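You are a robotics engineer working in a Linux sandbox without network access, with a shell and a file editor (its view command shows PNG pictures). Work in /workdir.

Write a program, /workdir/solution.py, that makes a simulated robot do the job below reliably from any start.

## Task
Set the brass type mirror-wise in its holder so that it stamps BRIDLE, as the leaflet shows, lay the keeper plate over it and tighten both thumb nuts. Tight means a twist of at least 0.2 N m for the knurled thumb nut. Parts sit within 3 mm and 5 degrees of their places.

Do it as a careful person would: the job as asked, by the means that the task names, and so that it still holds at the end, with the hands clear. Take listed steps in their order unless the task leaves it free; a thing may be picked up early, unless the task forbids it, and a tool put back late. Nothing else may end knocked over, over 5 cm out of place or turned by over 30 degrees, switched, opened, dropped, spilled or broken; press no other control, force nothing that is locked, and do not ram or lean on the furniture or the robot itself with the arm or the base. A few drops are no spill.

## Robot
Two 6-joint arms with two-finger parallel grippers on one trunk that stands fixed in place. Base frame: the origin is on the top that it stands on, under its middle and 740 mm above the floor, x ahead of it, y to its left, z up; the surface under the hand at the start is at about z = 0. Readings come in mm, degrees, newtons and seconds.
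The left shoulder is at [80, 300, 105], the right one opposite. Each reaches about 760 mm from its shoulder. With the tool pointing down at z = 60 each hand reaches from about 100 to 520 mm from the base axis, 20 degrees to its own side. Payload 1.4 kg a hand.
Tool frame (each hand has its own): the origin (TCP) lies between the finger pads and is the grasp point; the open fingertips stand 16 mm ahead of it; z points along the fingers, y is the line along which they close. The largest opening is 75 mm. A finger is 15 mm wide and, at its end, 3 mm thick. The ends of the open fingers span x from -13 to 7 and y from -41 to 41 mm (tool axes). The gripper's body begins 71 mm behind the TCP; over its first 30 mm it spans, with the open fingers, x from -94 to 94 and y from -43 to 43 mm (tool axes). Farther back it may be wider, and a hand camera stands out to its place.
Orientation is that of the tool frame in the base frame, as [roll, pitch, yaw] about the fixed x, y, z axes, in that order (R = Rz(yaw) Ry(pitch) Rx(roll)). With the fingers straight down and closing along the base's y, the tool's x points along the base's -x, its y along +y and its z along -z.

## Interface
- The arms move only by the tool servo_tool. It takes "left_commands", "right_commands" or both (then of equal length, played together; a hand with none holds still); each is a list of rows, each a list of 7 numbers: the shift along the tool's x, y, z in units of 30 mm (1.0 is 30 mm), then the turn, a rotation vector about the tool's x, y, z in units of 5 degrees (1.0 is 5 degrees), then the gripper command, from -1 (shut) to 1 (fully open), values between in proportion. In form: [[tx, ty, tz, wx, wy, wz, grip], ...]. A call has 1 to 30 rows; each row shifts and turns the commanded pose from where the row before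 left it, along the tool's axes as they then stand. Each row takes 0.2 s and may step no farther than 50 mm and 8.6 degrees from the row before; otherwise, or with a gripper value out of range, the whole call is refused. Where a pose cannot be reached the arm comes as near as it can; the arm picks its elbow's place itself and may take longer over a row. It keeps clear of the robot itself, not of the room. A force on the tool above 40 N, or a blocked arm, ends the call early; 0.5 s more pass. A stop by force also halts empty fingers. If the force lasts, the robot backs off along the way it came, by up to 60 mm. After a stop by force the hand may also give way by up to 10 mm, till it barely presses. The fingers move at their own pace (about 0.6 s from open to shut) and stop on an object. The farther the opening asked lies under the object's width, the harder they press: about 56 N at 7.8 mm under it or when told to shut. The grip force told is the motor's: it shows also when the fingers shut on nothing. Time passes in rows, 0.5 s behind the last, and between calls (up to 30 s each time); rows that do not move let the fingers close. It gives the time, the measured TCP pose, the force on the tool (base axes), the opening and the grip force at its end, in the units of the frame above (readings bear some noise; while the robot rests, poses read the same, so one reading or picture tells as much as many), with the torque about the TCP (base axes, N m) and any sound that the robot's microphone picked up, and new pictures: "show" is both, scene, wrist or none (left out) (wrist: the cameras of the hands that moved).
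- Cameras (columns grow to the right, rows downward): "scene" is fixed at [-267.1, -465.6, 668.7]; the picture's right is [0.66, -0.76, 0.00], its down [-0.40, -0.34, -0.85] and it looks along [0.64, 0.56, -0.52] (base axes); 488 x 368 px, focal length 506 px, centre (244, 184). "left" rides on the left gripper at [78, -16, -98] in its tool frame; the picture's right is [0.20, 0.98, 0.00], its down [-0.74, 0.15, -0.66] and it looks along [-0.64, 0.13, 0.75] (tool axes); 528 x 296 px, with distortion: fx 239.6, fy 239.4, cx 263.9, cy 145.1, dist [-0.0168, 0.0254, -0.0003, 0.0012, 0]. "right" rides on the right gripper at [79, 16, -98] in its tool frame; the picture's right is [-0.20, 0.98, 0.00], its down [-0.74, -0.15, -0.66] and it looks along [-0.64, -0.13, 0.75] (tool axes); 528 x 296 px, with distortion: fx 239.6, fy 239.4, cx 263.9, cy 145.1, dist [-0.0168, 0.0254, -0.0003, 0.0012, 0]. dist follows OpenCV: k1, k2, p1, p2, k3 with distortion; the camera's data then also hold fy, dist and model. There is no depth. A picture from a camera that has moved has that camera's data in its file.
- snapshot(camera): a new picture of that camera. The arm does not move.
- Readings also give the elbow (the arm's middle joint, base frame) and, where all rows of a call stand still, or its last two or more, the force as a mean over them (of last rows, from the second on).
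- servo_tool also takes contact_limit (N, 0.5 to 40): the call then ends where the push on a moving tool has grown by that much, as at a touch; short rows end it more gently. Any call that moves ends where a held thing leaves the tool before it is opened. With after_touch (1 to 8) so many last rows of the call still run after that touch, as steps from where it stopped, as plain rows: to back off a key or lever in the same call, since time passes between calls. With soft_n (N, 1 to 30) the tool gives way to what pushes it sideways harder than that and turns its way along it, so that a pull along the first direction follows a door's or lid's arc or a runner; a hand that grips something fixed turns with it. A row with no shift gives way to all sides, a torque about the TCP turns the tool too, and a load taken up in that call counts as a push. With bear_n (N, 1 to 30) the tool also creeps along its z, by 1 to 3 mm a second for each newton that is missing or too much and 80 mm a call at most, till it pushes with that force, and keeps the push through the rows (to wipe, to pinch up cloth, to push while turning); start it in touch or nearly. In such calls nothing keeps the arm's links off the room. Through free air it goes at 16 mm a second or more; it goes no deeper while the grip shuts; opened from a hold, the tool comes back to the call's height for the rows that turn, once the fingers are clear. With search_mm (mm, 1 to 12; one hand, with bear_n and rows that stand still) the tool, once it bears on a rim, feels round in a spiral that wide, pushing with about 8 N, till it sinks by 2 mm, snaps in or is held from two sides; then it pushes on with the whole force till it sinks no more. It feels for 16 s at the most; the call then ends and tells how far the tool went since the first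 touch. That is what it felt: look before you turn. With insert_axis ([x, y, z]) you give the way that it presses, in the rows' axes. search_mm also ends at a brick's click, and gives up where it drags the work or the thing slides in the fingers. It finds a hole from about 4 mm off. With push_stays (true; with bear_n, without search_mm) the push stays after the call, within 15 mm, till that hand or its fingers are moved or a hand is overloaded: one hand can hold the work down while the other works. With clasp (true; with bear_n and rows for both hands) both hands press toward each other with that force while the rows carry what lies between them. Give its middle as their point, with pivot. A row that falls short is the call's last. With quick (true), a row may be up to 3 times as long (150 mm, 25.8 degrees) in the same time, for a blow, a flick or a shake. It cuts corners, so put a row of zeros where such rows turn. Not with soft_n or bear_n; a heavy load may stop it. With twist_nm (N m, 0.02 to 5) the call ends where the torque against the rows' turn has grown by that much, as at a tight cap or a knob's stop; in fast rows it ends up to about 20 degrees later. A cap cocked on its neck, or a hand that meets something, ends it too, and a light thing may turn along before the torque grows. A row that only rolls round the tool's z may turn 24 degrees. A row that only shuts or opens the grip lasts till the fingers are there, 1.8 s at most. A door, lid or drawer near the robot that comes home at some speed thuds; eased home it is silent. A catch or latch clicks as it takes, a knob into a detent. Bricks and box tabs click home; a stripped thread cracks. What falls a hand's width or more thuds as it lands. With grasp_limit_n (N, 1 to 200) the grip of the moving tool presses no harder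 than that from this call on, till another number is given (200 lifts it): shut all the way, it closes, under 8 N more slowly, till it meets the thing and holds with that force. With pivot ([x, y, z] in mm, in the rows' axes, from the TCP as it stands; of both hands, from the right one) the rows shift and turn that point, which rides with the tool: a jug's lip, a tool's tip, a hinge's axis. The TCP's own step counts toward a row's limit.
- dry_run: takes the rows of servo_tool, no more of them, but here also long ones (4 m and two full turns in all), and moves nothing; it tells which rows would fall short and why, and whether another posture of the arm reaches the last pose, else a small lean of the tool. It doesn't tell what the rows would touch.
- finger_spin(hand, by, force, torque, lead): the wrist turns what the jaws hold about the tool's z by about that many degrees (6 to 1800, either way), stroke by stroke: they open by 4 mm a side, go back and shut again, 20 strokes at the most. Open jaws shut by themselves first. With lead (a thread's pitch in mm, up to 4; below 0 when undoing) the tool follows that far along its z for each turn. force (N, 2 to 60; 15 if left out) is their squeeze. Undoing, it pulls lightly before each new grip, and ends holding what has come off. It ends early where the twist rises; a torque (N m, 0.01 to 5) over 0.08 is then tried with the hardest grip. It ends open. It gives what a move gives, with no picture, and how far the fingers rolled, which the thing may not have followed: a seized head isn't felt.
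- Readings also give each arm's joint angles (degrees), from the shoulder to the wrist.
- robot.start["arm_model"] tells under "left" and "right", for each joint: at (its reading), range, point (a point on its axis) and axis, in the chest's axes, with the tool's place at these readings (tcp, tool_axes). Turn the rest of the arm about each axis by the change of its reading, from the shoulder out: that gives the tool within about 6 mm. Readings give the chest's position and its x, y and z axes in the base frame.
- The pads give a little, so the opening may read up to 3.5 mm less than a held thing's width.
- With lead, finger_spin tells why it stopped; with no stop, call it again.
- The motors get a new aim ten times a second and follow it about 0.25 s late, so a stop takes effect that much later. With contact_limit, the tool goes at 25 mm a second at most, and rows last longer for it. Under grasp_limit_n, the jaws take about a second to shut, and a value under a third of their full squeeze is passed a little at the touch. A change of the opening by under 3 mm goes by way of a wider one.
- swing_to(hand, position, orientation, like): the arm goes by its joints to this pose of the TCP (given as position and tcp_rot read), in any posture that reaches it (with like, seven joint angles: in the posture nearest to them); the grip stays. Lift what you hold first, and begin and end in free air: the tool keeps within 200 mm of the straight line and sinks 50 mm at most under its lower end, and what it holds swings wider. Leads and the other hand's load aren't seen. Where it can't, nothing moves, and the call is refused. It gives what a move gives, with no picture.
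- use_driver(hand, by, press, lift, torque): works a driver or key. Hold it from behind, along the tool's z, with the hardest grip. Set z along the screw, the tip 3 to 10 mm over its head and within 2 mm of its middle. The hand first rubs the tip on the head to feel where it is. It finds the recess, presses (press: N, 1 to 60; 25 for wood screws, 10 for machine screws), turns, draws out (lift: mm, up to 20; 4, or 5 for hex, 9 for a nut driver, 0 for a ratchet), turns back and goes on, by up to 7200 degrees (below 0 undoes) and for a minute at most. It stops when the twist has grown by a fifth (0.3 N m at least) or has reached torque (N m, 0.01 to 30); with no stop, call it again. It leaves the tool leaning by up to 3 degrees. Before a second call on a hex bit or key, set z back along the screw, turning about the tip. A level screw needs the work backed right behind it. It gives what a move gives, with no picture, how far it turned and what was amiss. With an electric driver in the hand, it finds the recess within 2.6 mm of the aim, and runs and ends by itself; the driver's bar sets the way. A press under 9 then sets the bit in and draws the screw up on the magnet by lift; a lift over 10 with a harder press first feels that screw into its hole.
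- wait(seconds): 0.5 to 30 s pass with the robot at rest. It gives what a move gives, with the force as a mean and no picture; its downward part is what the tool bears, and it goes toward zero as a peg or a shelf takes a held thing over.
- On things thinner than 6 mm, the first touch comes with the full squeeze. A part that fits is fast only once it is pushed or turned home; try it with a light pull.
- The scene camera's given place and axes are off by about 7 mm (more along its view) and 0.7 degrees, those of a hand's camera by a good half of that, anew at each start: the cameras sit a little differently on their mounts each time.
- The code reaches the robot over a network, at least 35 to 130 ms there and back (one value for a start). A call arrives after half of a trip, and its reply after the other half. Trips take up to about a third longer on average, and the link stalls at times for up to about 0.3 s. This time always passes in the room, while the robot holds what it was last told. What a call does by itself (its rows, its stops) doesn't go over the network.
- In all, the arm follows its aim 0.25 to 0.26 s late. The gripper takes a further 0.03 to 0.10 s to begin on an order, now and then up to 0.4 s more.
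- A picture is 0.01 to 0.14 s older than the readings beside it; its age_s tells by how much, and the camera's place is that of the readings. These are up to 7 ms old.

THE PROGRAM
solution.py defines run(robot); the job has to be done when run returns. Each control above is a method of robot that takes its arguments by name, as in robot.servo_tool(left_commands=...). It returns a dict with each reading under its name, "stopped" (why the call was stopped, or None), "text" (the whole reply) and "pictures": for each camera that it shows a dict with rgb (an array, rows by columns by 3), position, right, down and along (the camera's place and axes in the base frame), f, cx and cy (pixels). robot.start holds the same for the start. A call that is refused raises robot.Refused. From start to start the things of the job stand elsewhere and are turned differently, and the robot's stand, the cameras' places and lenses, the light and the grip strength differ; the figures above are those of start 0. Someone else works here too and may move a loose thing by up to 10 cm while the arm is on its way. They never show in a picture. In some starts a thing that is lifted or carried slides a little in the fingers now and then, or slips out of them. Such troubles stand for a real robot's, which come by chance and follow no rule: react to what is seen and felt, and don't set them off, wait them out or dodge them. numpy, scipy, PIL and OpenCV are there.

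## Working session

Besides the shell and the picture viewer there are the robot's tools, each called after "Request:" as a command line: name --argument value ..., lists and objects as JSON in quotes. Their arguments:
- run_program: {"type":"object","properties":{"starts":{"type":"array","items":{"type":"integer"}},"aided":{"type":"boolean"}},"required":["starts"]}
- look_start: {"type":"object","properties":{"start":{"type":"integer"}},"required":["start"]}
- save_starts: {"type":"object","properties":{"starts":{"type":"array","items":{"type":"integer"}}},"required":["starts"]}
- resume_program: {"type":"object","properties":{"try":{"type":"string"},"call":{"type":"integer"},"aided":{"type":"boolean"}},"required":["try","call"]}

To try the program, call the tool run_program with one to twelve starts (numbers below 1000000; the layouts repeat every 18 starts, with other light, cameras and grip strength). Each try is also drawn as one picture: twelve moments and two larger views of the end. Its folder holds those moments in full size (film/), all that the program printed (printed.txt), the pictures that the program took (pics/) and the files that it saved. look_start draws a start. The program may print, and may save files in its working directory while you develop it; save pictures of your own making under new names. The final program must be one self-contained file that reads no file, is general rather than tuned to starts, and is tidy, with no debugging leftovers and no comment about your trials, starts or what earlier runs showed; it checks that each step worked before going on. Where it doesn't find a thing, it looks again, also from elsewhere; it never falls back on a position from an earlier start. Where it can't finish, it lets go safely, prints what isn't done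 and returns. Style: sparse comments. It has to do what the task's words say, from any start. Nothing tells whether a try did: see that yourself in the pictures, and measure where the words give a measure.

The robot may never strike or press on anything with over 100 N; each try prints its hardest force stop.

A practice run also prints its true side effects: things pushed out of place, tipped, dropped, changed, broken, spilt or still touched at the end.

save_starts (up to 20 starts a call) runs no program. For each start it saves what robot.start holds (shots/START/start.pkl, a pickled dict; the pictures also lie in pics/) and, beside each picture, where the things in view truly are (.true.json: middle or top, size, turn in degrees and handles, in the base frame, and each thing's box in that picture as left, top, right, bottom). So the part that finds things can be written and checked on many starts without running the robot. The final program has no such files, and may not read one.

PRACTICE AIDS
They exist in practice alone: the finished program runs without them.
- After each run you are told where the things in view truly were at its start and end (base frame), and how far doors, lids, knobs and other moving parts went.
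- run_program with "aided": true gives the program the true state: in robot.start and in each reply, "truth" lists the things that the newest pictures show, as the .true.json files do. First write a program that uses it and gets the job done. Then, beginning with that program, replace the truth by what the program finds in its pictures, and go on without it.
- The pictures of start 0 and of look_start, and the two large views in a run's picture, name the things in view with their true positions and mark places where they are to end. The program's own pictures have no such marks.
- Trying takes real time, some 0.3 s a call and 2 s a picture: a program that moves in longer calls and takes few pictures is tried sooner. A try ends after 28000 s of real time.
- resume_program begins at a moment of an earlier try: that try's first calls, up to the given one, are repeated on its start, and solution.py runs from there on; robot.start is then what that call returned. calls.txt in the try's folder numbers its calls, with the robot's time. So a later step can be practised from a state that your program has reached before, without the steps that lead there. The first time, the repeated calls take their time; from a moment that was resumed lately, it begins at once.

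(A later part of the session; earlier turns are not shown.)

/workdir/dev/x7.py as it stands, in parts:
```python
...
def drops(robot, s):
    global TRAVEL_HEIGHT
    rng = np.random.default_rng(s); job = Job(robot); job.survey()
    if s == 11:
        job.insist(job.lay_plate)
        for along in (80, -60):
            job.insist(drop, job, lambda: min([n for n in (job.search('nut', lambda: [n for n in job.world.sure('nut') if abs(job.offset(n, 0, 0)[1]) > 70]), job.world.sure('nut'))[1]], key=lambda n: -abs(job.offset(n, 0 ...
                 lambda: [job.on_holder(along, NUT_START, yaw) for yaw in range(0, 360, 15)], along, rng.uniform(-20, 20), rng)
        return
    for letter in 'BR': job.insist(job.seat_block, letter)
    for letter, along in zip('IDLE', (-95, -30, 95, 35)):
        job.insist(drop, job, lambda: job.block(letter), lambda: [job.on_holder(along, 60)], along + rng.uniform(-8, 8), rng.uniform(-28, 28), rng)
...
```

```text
  [362] pic 112 l 0.1s holder 2.3,1.4,-0.4,-0 | leaflet@584,86,-90 | plate 1.8,2.2,-0.6,-0 | P 3.4,3.1,0.1,-0 | T 3.5,2.1,-0.2,-1
  [364] pic 113 l 0.1s 
  [366] pic 114 l 0.1s 
  [368] pic 115 l 0.1s leaflet@584,86,-90
  [370] pic 116 l 0.1s 
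[370] stand_up 
Setback: no hand can take the block that lies on its side.
  [372] pic 117 l 0.4s holder 2.4,1.4,-0.4,-0 | leaflet@584,86,-90 | plate 1.8,2.2,-0.6,-0 | L 2.6,1.3,-0.3,-0 | R 2.2,0.9,-0.4,-0 | T 3.5,2.1,-0.2,-1 | D 1.6,1.3,-0.2,-0 | B 2.2,0.9,-0.3,-0 | block 30.4,14.3,-22.0,-166
[372] stand_up 
Setback: no hand can take the block that lies on its side.
  [374] pic 118 l 0.3s holder 2.4,1.4,-0.4,-0 | leaflet@584,86,-90 | L 2.6,1.3,-0.3,-0 | I 2.4,1.0,-0.3,0 | R 2.2,0.9,-0.3,-0 | D 1.6,1.3,-0.2,-0 | B 2.2,0.9,-0.3,-0 hints b476,168
  [376] pic 119 l 0.4s holder 2.4,1.4,-0.4,-0 | leaflet@584,86,-90 | L 2.6,1.3,-0.3,-0 | D 1.6,1.2,-0.2,-0 hints b476,159
  [378] pic 120 l 0.4s holder 2.4,1.4,-0.4,-0 | leaflet@584,86,-90 | L 2.7,1.3,-0.3,-0 | I 2.4,1.0,-0.3,0 | R 2.3,0.9,-0.3,-0 | D 1.6,1.2,-0.2,-0 | B 2.2,0.9,-0.3,-0 hints b476,171
[378] stand_up 
Setback: no hand can take the block that lies on its side.
  [380] pic 121 l 0.3s holder 2.4,1.4,-0.4,-0 | leaflet@584,86,-90 | L 2.7,1.3,-0.3,-0 | I 2.4,1.1,-0.3,0 | R 2.3,0.9,-0.3,-0 | D 1.6,1.2,-0.2,-0 | B 2.2,0.9,-0.3,-0 | block 17.6,4.7,-21.7,-177
[380] stand_up 
Setback: no hand can take the block that lies on its side.
  [382] pic 122 l 0.3s holder 2.4,1.4,-0.5,-0 | leaflet@584,86,-90 | L 2.7,1.3,-0.4,-0 | I 2.4,1.0,-0.3,0 | R 2.3,0.9,-0.4,-0 | D 1.6,1.2,-0.3,-0 | B 2.2,0.9,-0.4,-0 | block 20.6,15.5,-21.5,-173
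[382] stand_up 
Setback: no hand can take the block that lies on its side.
  [384] pic 123 l 0.4s holder 2.4,1.4,-0.4,-0 | leaflet@584,86,-90 | L 2.7,1.3,-0.4,-0 | I 2.4,1.1,-0.3,0 | R 2.3,0.9,-0.3,-0 | T 3.6,2.1,-0.2,-1 | D 1.6,1.2,-0.3,-0 | B 2.2,0.9,-0.4,-0 | block 28.0,17.4,-21.4,-159
[384] stand_up 
Setback: no hand can take the block that lies on its side.
Gave up, as no hand can take the block that lies on its side. Not done: setting the E, laying the keeper plate, tightening the right nut, tightening the left nut.
calls 385 real 948s of which robot 882s

start 3: the program ran to its end; ended at 303 s after 202 calls; force stops 0; side effects: none; picture: runs/017_start3/film.png
truly, at the start (base frame, mm): brass letter b block middle [352.0, 105.0, 26.0], turned -80.0 degrees; brass letter r block middle [492.0, 451.0, 26.0], turned -101.0 degrees; brass letter i block middle [287.0, -223.0, 26.0], turned -108.0 degrees; brass letter d block middle [194.0, 343.0, 26.0], turned -13.0 degrees; brass letter l block middle [244.0, 17.0, 26.0], turned -85.0 degrees; brass letter e block middle [504.0, 161.0, 26.0], turned -173.0 degrees; slotted keeper plate middle [285.0, 185.0, 23.0], turned -90.0 degrees; knurled thumb nut middle [362.0, 497.0, 15.0], turned 95.0 degrees; knurled thumb nut middle [193.0, 44.0, 15.0], turned -158.0 degrees; brass letter t block middle [410.0, 370.0, 26.0], turned -97.0 degrees; steel type holder middle [415.0, 135.0, 28.0], turned -90.0 degrees; brass type work board middle [450.0, 135.0, 10.0], turned -90.0 degrees; brass letter p block middle [270.0, 440.0, 26.0], turned -95.0 degrees; brass type leaflet middle [629.0, 135.0, 142.0], turned -90.0 degrees
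truly, at the end (base frame, mm): brass letter b block middle [415.0, 84.0, 36.0], turned -90.0 degrees; brass letter r block middle [415.0, 104.0, 36.0], turned -90.0 degrees; brass letter i block middle [401.0, 283.0, 23.0], turned 69.0 degrees; brass letter d block middle [193.0, 337.0, 26.0], turned -15.0 degrees; brass letter l block middle [244.0, 17.0, 26.0], turned -84.0 degrees; slotted keeper plate middle [285.0, 185.0, 23.0], turned -90.0 degrees; knurled thumb nut middle [362.0, 497.0, 15.0], turned 95.0 degrees; knurled thumb nut middle [193.0, 44.0, 15.0], turned -158.0 degrees; brass letter p block middle [270.0, 440.0, 26.0], turned -95.0 degrees; brass letter t block middle [410.0, 370.0, 26.0], turned -97.0 degrees; brass letter h block middle [270.0, -170.0, 26.0], turned -84.0 degrees; steel type holder middle [415.0, 135.0, 28.0], turned -90.0 degrees; brass type work board middle [450.0, 135.0, 10.0], turned -90.0 degrees
 -21.26  -0.05  -0.27   0.18] F [0.4 0.6 0.4] 
   [198] extra: {'left hand out of reach, approached as far as the arm can': "row 1 (row 1: the arm would meet the robot's body; short by 11.0 mm and 0.0 degrees)"}
    [198] move [  1.78  -0.46 -21.26  -0.05  -0.27   0.18] -> [  1.78  -0.46 -21.26  -0.05  -0.27   0.18] F [-0.2 -0.6  0.3] 
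   [199] extra: {'left hand out of reach, approached as far as the arm can': "row 1 (row 1: the arm would meet the robot's body; short by 10.0 mm and 0.0 degrees)"}
    [199] move [  1.78  -0.46 -21.26  -0.05  -0.27   0.18] -> [  1.88  -0.46 -21.26  -0.05  -0.27   0.18] F [-0.1  0.2 -0.9] 
   [200] extra: {'left hand out of reach, approached as far as the arm can': "row 1 (row 1: the arm would meet the robot's body; short by 11.0 mm and 0.0 degrees)"}
    [200] move [  1.88  -0.46 -21.26  -0.05  -0.27   0.18] -> [  1.88  -0.46 -21.16  -0.05  -0.27   0.18] F [0.4 0.4 0.8] 
Setback: the D block was not caught.
Traceback (most recent call last):
  File "solution.py", line 2040, in run
    if s in (3, 12, 16, 11): drops(robot, s)
                             ~~~~~^^^^^^^^^^
  File "solution.py", line 2035, in drops
    job.insist(drop, job, lambda: job.block(letter), lambda: [job.on_holder(along, 60)], along + rng.uniform(-8, 8), rng.uniform(-28, 28), rng)
    ~~~~~~~~~~^^^^^^^^^^^^^^^^^^^^^^^^^^^^^^^^^^^^^^^^^^^^^^^^^^^^^^^^^^^^^^^^^^^^^^^^^^^^^^^^^^^^^^^^^^^^^^^^^^^^^^^^^^^^^^^^^^^^^^^^^^^^^^^^^
  File "solution.py", line 1993, in _linsist
    r = _insist(self, step, *a); checkpoint(self, f'{step.__name__} {a}')
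  File "solution.py", line 1823, in insist
    raise last
  File "solution.py", line 1819, in insist
    return step(*arguments)
  File "solution.py", line 2009, in drop
    arm, place = job.fetch(locate, places); thing = arm.held
                 ~~~~~~~~~^^^^^^^^^^^^^^^^
  File "solution.py", line 1572, in fetch
    if not thing.hand and not self.pick(thing, *self.choose_grasp(thing, places())):
                              ~~~~~~~~~^^^^^^^^^^^^^^^^^^^^^^^^^^^^^^^^^^^^^^^^^^^^
  File "solution.py", line 1940, in g
    print(f'[{REC.n}] {name}', show(*a, **k)); t = time.time() - REC.inside; r = f(self, *a, **k); t = time.time() - REC.inside - t
                                                                                 ~^^^^^^^^^^^^^^^
  File "solution.py", line 1508, in pick
    raise Setback(f'{thing.title} was not caught')
<run_path>.Setback: the D block was not caught
calls 202 real 399s of which robot 375s

start 12: the program ran to its end; ended at 315 s after 215 calls; force stops 0; side effects: none; picture: runs/017_start12/film.png
truly, at the start (base frame, mm): brass letter b block middle [318.0, -234.0, 26.0], turned 134.0 degrees; brass letter r block middle [351.0, 424.0, 26.0], turned -66.0 degrees; brass letter i block middle [156.0, -111.0, 26.0], turned -107.0 degrees; brass letter d block middle [154.0, 306.0, 26.0], turned 64.0 degrees; brass letter l block middle [435.0, -172.0, 26.0], turned -26.0 degrees; brass letter e block middle [299.0, 76.0, 26.0], turned 1.0 degrees; slotted keeper plate middle [235.0, 185.0, 23.0], turned -90.0 degrees; knurled thumb nut middle [300.0, 357.0, 15.0], turned 135.0 degrees; knurled thumb nut middle [147.0, -25.0, 15.0], turned 67.0 degrees; brass letter t block middle [360.0, 370.0, 26.0],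 turned -97.0 degrees; steel type holder middle [365.0, 135.0, 28.0], turned -90.0 degrees; brass type work board middle [400.0, 135.0, 10.0], turned -90.0 degrees; brass type leaflet middle [579.0, 135.0, 142.0], turned -90.0 degrees; brass letter h block middle [220.0, -170.0, 26.0], turned -84.0 degrees; coiled belt strap middle [647.0, 276.0, 446.0], turned -113.0 degrees; coiled belt strap middle [647.0, 370.0, 449.0], turned 180.0 degrees
truly, at the end (base frame, mm): brass letter b block middle [365.0, 84.0, 36.0], turned -90.0 degrees; brass letter r block middle [365.0, 104.0, 36.0], turned -90.0 degrees; brass letter i block middle [387.0, 239.0, 46.0], turned 75.0 degrees; brass letter d block middle [154.0, 306.0, 26.0], turned 64.0 degrees; brass letter l block middle [435.0, -172.0, 26.0], turned -26.0 degrees; brass letter e block middle [299.0, 76.0, 26.0], turned 1.0 degrees; slotted keeper plate middle [235.0, 185.0, 23.0], turned -90.0 degrees; knurled thumb nut middle [300.0, 357.0, 15.0], turned 135.0 degrees; knurled thumb nut middle [147.0, -25.0, 15.0], turned 67.0 degrees; brass letter p block middle [220.0, 440.0, 26.0], turned -95.0 degrees; brass letter t block middle [360.0, 370.0, 26.0], turned -97.0 degrees; steel type holder middle [365.0, 135.0, 28.0], turned -90.0 degrees; brass type work board middle [400.0, 135.0, 10.0], turned -90.0 degrees; brass type leaflet middle [579.0, 135.0, 142.0], turned -90.0 degrees
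6   0.33   0.54   1.16] F [ 1.  -1.1 -0.4] 
   [211] extra: {'left hand out of reach, approached as far as the arm can': "row 1 (row 1: the arm would meet the robot's body; short by 15.0 mm and 0.0 degrees)"}
    [211] move [ -7.07   1.34 -43.46   0.33   0.54   1.16] -> [ -7.07   1.34 -43.46   0.33   0.54   1.16] F [ 0.3  0.6 -0.2] 
   [212] extra: {'left hand out of reach, approached as far as the arm can': "row 1 (row 1: the arm would meet the robot's body; short by 15.0 mm and 0.0 degrees)"}
    [212] move [ -7.07   1.34 -43.46   0.33   0.54   1.16] -> [ -7.07   1.34 -43.46   0.33   0.54   1.16] F [ 1.3 -0.3  1.1] 
   [213] extra: {'left hand out of reach, approached as far as the arm can': "row 1 (row 1: the arm would meet the robot's body; short by 15.0 mm and 0.0 degrees)"}
    [213] move [ -7.07   1.34 -43.46   0.33   0.54   1.16] -> [ -7.07   1.34 -43.36   0.33   0.54   1.16] F [-0.3 -0.2 -0.6] 
Setback: the D block was not caught.
Traceback (most recent call last):
  File "solution.py", line 2040, in run
    if s in (3, 12, 16, 11): drops(robot, s)
                             ~~~~~^^^^^^^^^^
  File "solution.py", line 2035, in drops
    job.insist(drop, job, lambda: job.block(letter), lambda: [job.on_holder(along, 60)], along + rng.uniform(-8, 8), rng.uniform(-28, 28), rng)
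    ~~~~~~~~~~^^^^^^^^^^^^^^^^^^^^^^^^^^^^^^^^^^^^^^^^^^^^^^^^^^^^^^^^^^^^^^^^^^^^^^^^^^^^^^^^^^^^^^^^^^^^^^^^^^^^^^^^^^^^^^^^^^^^^^^^^^^^^^^^^
  File "solution.py", line 1993, in _linsist
    r = _insist(self, step, *a); checkpoint(self, f'{step.__name__} {a}')
  File "solution.py", line 1823, in insist
    raise last
  File "solution.py", line 1819, in insist
    return step(*arguments)
  File "solution.py", line 2009, in drop
    arm, place = job.fetch(locate, places); thing = arm.held
                 ~~~~~~~~~^^^^^^^^^^^^^^^^
  File "solution.py", line 1572, in fetch
    if not thing.hand and not self.pick(thing, *self.choose_grasp(thing, places())):
                              ~~~~~~~~~^^^^^^^^^^^^^^^^^^^^^^^^^^^^^^^^^^^^^^^^^^^^
  File "solution.py", line 1940, in g
    print(f'[{REC.n}] {name}', show(*a, **k)); t = time.time() - REC.inside; r = f(self, *a, **k); t = time.time() - REC.inside - t
                                                                                 ~^^^^^^^^^^^^^^^
  File "solution.py", line 1508, in pick
    raise Setback(f'{thing.title} was not caught')
<run_path>.Setback: the D block was not caught
calls 215 real 403s of which robot 367s

start 16: the program ran to its end; ended at 283 s after 154 calls; force stops 0; side effects: none; picture: runs/017_start16/film.png
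truly, at the start (base frame, mm): brass letter b block middle [375.0, -146.0, 26.0], turned -2.0 degrees; brass letter r block middle [266.0, 293.0, 26.0], turned 138.0 degrees; brass letter i block middle [540.0, -49.0, 26.0], turned -47.0 degrees; brass letter d block middle [390.0, 297.0, 26.0], turned -103.0 degrees; brass letter l block middle [260.0, 80.0, 26.0], turned -53.0 degrees; brass letter e block middle [443.0, 492.0, 26.0], turned -112.0 degrees; slotted keeper plate middle [335.0, 185.0, 23.0], turned -90.0 degrees; knurled thumb nut middle [511.0, 293.0, 15.0], turned -66.0 degrees; knurled thumb nut middle [369.0, -234.0, 15.0], turned 87.0 degrees; brass letter t block middle [460.0, 370.0, 26.0], turned -97.0 degrees; brass letter h block middle [320.0, -170.0, 26.0], turned -84.0 degrees; brass letter p block middle [320.0, 440.0, 26.0], turned -95.0 degrees; steel type holder middle [465.0, 135.0, 28.0], turned -90.0 degrees; brass type work board middle [500.0, 135.0, 10.0], turned -90.0 degrees; brass type leaflet middle [679.0, 135.0, 142.0], turned -90.0 degrees
truly, at the end (base frame, mm): brass letter b block middle [466.0, 84.0, 36.0], turned -90.0 degrees; brass letter r block middle [465.0, 104.0, 36.0], turned -90.0 degrees; brass letter i block middle [400.0, 229.0, 26.0], turned -74.0 degrees; brass letter d block middle [485.0, 184.0, 46.0], turned -74.0 degrees; brass letter l block middle [452.0, 24.0, 46.0], turned -106.0 degrees; brass letter e block middle [532.0, 65.0, 19.0], turned -35.0 degrees; slotted keeper plate middle [335.0, 185.0, 23.0], turned -90.0 degrees; knurled thumb nut middle [511.0, 293.0, 15.0], turned -66.0 degrees; knurled thumb nut middle [369.0, -234.0, 15.0], turned 87.0 degrees; steel type holder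 middle [465.0, 135.0, 28.0], turned -90.0 degrees; brass type work board middle [500.0, 135.0, 10.0], turned -90.0 degrees; brass type leaflet middle [679.0, 135.0, 142.0], turned -90.0 degrees; brass letter h block middle [320.0, -170.0, 26.0], turned -84.0 degrees; brass letter t block middle [460.0, 370.0, 26.0], turned -97.0 degrees; coiled belt strap middle [747.0, 88.0, 449.0], turned 21.0 degrees; coiled belt strap middle [747.0, 182.0, 443.0], turned -46.0 degrees
se_grasp 
[136] pick E left at [444.99 496.04] grasp [ 8. -8. 90.] cost 15
  [138] pic 39 l 0.2s holder 4.2,4.1,-0.8,0 | nut 3.2,4.6,-0.5,0 | E 2.1,4.4,0.1,0 | T 2.6,4.8,-0.1,0 hints b489,196
    [139] move [ 3.98 -1.84 -4.1   0.57  0.4  -0.13] -> [ 0.11 -1.03  0.48  0.31 -0.25  0.27] F [-1.4 -0.5 -0.6] 
    [140] move [  0.11  -1.03 -36.83   0.31  -0.25   0.27] -> [-1.93 -1.21 -1.42 -0.22  0.06 -0.12] F [-1.1 -1.  -0.7] {'contact_limit': 22}
    [141] move [-1.93 -1.21 -6.42 -0.22  0.06 -0.12] -> [ 0.46  2.21  2.76 -0.01 -0.45  0.06] F [1.6 0.8 1.2] 
    [142] move [ 0.46  2.21  2.76 -0.01 -0.45  0.06] -> [-0.22  0.12  1.36 -0.11 -0.2   0.03] F [ 0.7  0.5 -0.8] 
    [144] move [ 0.    0.   54.85  0.    0.    0.  ] -> [ 2.37  0.5   6.84  0.31 -0.77  0.03] F [-2.3 -0.7 -3.1] 
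    [145] move [0.   0.   7.06 0.   0.   0.  ] -> [-1.52 -0.45 -3.05 -0.13  0.48 -0.05] F [-1.2 -1.3 -1.6] 
  [147] pic 40 l 0.8s holder 4.2,4.1,-0.8,0 | leaflet@586,141,-90 | nut 3.2,4.7,-0.5,0 | E* 4.0,3.7,-0.1,1 | B 3.6,4.0,-0.4,1 hints b500,198
   [148] extra: {'left hand out of reach, approached as far as the arm can': 'row 5 (row 5: joint 4 at its end (1 is at the shoulder); short by 11.0 mm and 0.0 degrees)'}
#### [148] dropped E at [478.49  96.35  19.  ] speed 9
  [150] pic 41 l 0.9s holder 4.1,4.1,-0.8,0 | leaflet@586,141,-90 | R 4.5,4.2,-0.5,1 | B 3.6,3.9,-0.4,1 hints b491,199 b533,65
      true E [([532.0, 65.0, 19.0], -35.0, 90)] [([465.0, 135.0, 28.0], -90.0, 0)]
  [152] pic 42 l 1.2s holder 4.1,4.1,-0.7,0 | nut 3.2,4.6,-0.6,0 | R 4.5,4.1,-0.5,1 | B 3.6,3.9,-0.4,1 | block 3.9,3.2,0.1,71 hints b493,209
      true E [([532.0, 65.0, 19.0], -35.0, 90)] [([465.0, 135.0, 28.0], -90.0, 0)]
  [154] pic 43 l 0.4s holder 4.0,4.1,-0.7,0 | leaflet@586,141,-90 | R 4.5,4.2,-0.4,1 | B 3.5,3.9,-0.4,1 | block 4.2,3.7,-0.6,37 hints b493,209
      true E [([532.0, 65.0, 19.0], -35.0, 90)] [([465.0, 135.0, 28.0], -90.0, 0)]
== checkpoint 154 drop (<<run_path>.Job object at 0x7f402a992900>, <function drops.<locals>.<lambda> at 0x7f402a6f3240>, <function drops.<locals>.<lambda> at 0x7f402a7cd9e0>, 42.75975980399916, 9.144534951619214, Generator(PCG64) at 0x7F4039C84F20)
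     true [('B', [466.0, 84.0, 36.0], -90.0, 0), ('R', [465.0, 104.0, 36.0], -90.0, 0), ('I', [400.0, 229.0, 26.0], -74.0, 180), ('D', [485.0, 184.0, 46.0], -74.0, 0), ('L', [452.0, 24.0, 46.0], -106.0, 0), ('E', [532.0, 65.0, 19.0], -35.0, 90), ('holder', [465.0, 135.0, 28.0], -90.0, 0)]
calls 154 real 386s of which robot 355s

start 11: the program ran to its end; ended at 128 s after 71 calls; force stops 0; side effects: none; picture: runs/017_start11/film.png
truly, at the start (base frame, mm): brass letter b block middle [444.0, -163.0, 26.0], turned 152.0 degrees; brass letter r block middle [344.0, 444.0, 26.0], turned -129.0 degrees; brass letter i block middle [151.0, 36.0, 26.0], turned 22.0 degrees; brass letter d block middle [277.0, 501.0, 26.0], turned 106.0 degrees; brass letter l block middle [274.0, -249.0, 26.0], turned -147.0 degrees; brass letter e block middle [223.0, 345.0, 26.0], turned -171.0 degrees; slotted keeper plate middle [235.0, 185.0, 23.0], turned -90.0 degrees; knurled thumb nut middle [182.0, 210.0, 15.0], turned 172.0 degrees; knurled thumb nut middle [132.0, -70.0, 15.0], turned 79.0 degrees; brass letter t block middle [360.0, 370.0, 26.0], turned -97.0 degrees; steel type holder middle [365.0, 135.0, 28.0], turned -90.0 degrees; brass type work board middle [400.0, 135.0, 10.0], turned -90.0 degrees; brass type leaflet middle [579.0, 135.0, 142.0], turned -90.0 degrees; brass letter p block middle [220.0, 440.0, 26.0], turned -95.0 degrees; coiled belt strap middle [647.0, 276.0, 446.0], turned -113.0 degrees; coiled belt strap middle [647.0, 182.0, 443.0], turned -46.0 degrees
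truly, at the end (base frame, mm): brass letter r block middle [344.0, 444.0, 26.0], turned -129.0 degrees; brass letter i block middle [151.0, 36.0, 26.0], turned 22.0 degrees; brass letter d block middle [277.0, 501.0, 26.0], turned 106.0 degrees; brass letter l block middle [274.0, -249.0, 26.0], turned -147.0 degrees; brass letter e block middle [223.0, 345.0, 26.0], turned -172.0 degrees; slotted keeper plate middle [365.0, 134.0, 33.0], turned -90.0 degrees; knurled thumb nut middle [352.0, 199.0, 43.0], turned 104.0 degrees; knurled thumb nut middle [349.0, 49.0, 43.0], turned -12.0 degrees; brass type leaflet middle [579.0, 135.0, 142.0], turned -90.0 degrees; brass type work board middle [400.0, 135.0, 10.0], turned -90.0 degrees; steel type holder middle [365.0, 135.0, 28.0], turned -90.0 degrees; brass letter t block middle [360.0, 370.0, 26.0], turned -97.0 degrees; brass letter h block middle [220.0, -170.0, 26.0], turned -84.0 degrees; coiled belt strap middle [647.0, 182.0, 443.0], turned -46.0 degrees; coiled belt strap middle [647.0, 88.0, 449.0], turned 21.0 degrees; coiled belt strap middle [647.0, 276.0, 446.0], turned -113.0 degrees
 -12.0, 0)] [([365.0, 135.0, 28.0], -90.0, 0)]
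== checkpoint 56 drop (<<run_path>.Job object at 0x7f0afbf8e900>, <function drops.<locals>.<lambda> at 0x7f0b0aa8e480>, <function drops.<locals>.<lambda> at 0x7f0b10503c40>, 80, -14.857191889232016, Generator(PCG64) at 0x7F0B0B284F20)
     true [('plate', [365.0, 134.0, 33.0], -90.0, 0), ('nut', [349.0, 49.0, 43.0], -12.0, 0), ('holder', [365.0, 135.0, 28.0], -90.0, 0)]
==== [56] drop (<<run_path>.Job object at 0x7f0afbf8e900>, <function drops.<locals>.<lambda> at 0x7f0b0aa8e480>, <function drops.<locals>.<lambda> at 0x7f0b10503c40>, -60, -14.082956616901763, Generator(PCG64) at 0x7F0B0B284F20) t=151
[56] choose_grasp 
[56] pick nut left at [185.69 216.61] grasp [0. 0. 0.] cost 0
  [58] pic 19 l 0.4s holder 3.0,4.8,-0.2,0 | plate 3.4,6.0,-0.8,-0 | rests@237,190,-90 | nut 1.8,4.8,-0.2,0 | R 1.1,4.9,-0.1,0 | E 0.9,4.6,-0.0,2 | P 0.7,5.0,-0.0,-0 | D 0.9,5.3,-0.1,0
    [59] move [ -2.32   0.49 -45.72   0.42   0.02  -0.8 ] -> [ 0.13 -1.38 -2.15 -0.01  0.14 -0.26] F [-0.2 -0.3  1.7] {'contact_limit': 22}
    [60] move [ 0.13 -1.38 -7.15 -0.01  0.14 -0.26] -> [-0.29 -0.53  0.93 -0.16 -0.35  0.14] F [0.  0.2 0.6] 
    [62] move [ 0.    0.   54.92  0.    0.    0.  ] -> [ 0.83  0.44  2.99 -0.04 -0.11  0.23] F [-0.2  0.1 -1.2] 
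  [64] pic 20 l 0.4s holder 3.0,4.9,-0.2,0 | leaflet@487,140,-90 | plate 3.3,6.0,-0.7,-0 | rests@237,190,-90 | nut* 2.7,5.3,-1.4,0
#### [65] dropped nut at [353.71 199.72  19.  ] speed 6
  [67] pic 21 l 0.3s holder 3.0,5.0,-0.3,0 | plate 3.2,5.9,-0.7,-0
      true nut [([352.0, 199.0, 43.0], 104.0, 0), ([349.0, 49.0, 43.0], -12.0, 0)] [([365.0, 135.0, 28.0], -90.0, 0)]
  [69] pic 22 l 0.2s holder 3.0,5.0,-0.2,0 | plate 3.2,5.9,-0.7,-0
      true nut [([352.0, 199.0, 43.0], 104.0, 0), ([349.0, 49.0, 43.0], -12.0, 0)] [([365.0, 135.0, 28.0], -90.0, 0)]
  [71] pic 23 l 0.2s holder 3.0,5.0,-0.2,0 | plate 3.2,5.9,-0.7,-0 | rests@237,190,-90
      true nut [([352.0, 199.0, 43.0], 104.0, 0), ([349.0, 49.0, 43.0], -12.0, 0)] [([365.0, 135.0, 28.0], -90.0, 0)]
== checkpoint 71 drop (<<run_path>.Job object at 0x7f0afbf8e900>, <function drops.<locals>.<lambda> at 0x7f0b0aa8e480>, <function drops.<locals>.<lambda> at 0x7f0b10503c40>, -60, -14.082956616901763, Generator(PCG64) at 0x7F0B0B284F20)
     true [('plate', [365.0, 134.0, 33.0], -90.0, 0), ('nut', [352.0, 199.0, 43.0], 104.0, 0), ('nut', [349.0, 49.0, 43.0], -12.0, 0), ('holder', [365.0, 135.0, 28.0], -90.0, 0)]
calls 71 real 185s of which robot 164s
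```

```bash
cd /workdir; for s in 0 1 2 4 5 7 9 13 3 12 16 11; do echo "--- $s"; grep -n "Setback\|====\|sound\|thud" runs/017_start$s/printed.txt | cut -c1-90 | awk '{k=$0; sub(/^[0-9]+:/,"",k); if (k!=p) printf "%s; ", $0; p=k}' | sed 's/==== //g; s/Setback: //g; s/seat_block //g' | cut -c1-1500; echo; done
```

```text
--- 0
4:[0] survey () t=3; 14:[18] ('B',) t=57; 34:[38] ('R',) t=115; 55:[59] ('I',) t=164; 58:no hand can reach the place of the I block.; 

--- 1
4:[0] survey () t=3; 14:[18] ('B',) t=63; 41:[51] ('R',) t=153; 77:[90] ('I',) t=245; 117:the I block did not go into the pocket.; 132:the I block slipped out of the hand.; 161:the I block did not go into the pocket.; 222:[260] ('D',) t=611; 240:[278] ('L',) t=665; 273:[315] ('E',) t=766; 295:[337] lay_plate () t=826; 321:[363] fasten (100.0,) t=865; 424:[478] fasten (-100.0,) t=1328; 

--- 2
4:[0] survey () t=4; 15:[20] ('B',) t=68; 52:[61] ('R',) t=173; 70:[79] ('I',) t=222; 105:[119] ('D',) t=310; 116:the D block slipped out of the hand.; 138:[154] ('L',) t=376; 163:the L block did not go into the pocket.; 220:[248] ('E',) t=580; 249:the E block did not go into the pocket.; 277:[311] lay_plate () t=748; 304:[338] fasten (100.0,) t=795; 410:[459] fasten (-100.0,) t=1254; 428:the nut was not caught.; 

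--- 4
4:[0] survey () t=3; 15:[21] ('B',) t=76; 50:[59] ('R',) t=171; 75:the R block slipped out of the hand.; 112:[126] ('I',) t=310; 131:[145] ('D',) t=348; 155:the D block did not go into the pocket.; 158:the D block slipped out of the hand.; 171:no hand can take the block that lies on its side.; 

--- 5
4:[0] survey () t=4; 15:[20] ('B',) t=64; 45:[52] ('R',) t=150; 67:[76] ('I',) t=207; 77:the I block slipped out of the hand.; 97:the block slipped out of the hand.; 149:[186] ('D',) t=443; 170:[209] ('L',) t=494; 184:the L block slipped out of the hand.; 228:[279] ('E',) t=637; 248:[299] lay_plate () t=697; 259:the plate slipped out of the hand.; 266:no hand can take the plate.; 

--- 7
4:[0] survey () t=2; 17:[24] ('B',) t=81; 35:[42] ('R',) t=133; 69:[78] ('I',) t=212; 93:[104] ('D',) t=280; 111:[122] ('L',) t=323; 148:[163] ('E',) t=408; 168:[183] lay_plate () t=454; 193:[208] fasten (100.0,) t=497; 296:[327] fasten (-100.0,) t=904; 

--- 9
4:[0] survey () t=2; 15:[20] ('B',) t=71; 36:[42] ('R',) t=139; 38:no hand can reach the place of the R block.; 

--- 13
4:[0] survey () t=2; 16:[22] ('B',) t=72; 35:the B block slipped out of the hand.; 55:[68] ('R',) t=194; 74:[87] ('I',) t=243; 109:[127] ('D',) t=330; 142:[162] ('L',) t=411; 175:[200] ('E',) t=498; 184:the E block slipped out of the hand.; 226:the E block was not found.; 263:no hand can take the block that lies on its side.; 

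--- 3
11:[20] ('B',) t=60; 30:[39] ('R',) t=109; 65:[76] drop (<<run_path>.Job object at 0x7f14232be900>, <function drops.<locals>.<la; 86:[95] drop (<<run_path>.Job object at 0x7f14232be900>, <function drops.<locals>.<la; 102:the D block was not caught.; 258:    raise Setback(f'{thing.title} was not caught'); 259:<run_path>.the D block was not caught; 

--- 12
10:[16] ('B',) t=57; 20:the B block slipped out of the hand.; 42:[50] ('R',) t=148; 60:[69] drop (<<run_path>.Job object at 0x7f82c60ba900>, <function drops.<locals>.<la; 78:[85] drop (<<run_path>.Job object at 0x7f82c60ba900>, <function drops.<locals>.<la; 97:the D block was not caught.; 316:    raise Setback(f'{thing.title} was not caught'); 317:<run_path>.the D block was not caught; 

--- 16
12:[22] ('B',) t=78; 33:[45] ('R',) t=139; 52:[64] drop (<<run_path>.Job object at 0x7f402a992900>, <function drops.<locals>.<la; 87:[102] drop (<<run_path>.Job object at 0x7f402a992900>, <function drops.<locals>.<l; 107:[119] drop (<<run_path>.Job object at 0x7f402a992900>, <function drops.<locals>.<; 127:[136] drop (<<run_path>.Job object at 0x7f402a992900>, <function drops.<locals>.<; 

--- 11
11:[18] lay_plate () t=64; 33:[40] drop (<<run_path>.Job object at 0x7f0afbf8e900>, <function drops.<locals>.<la; 51:[56] drop (<<run_path>.Job object at 0x7f0afbf8e900>, <function drops.<locals>.<la; 
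```

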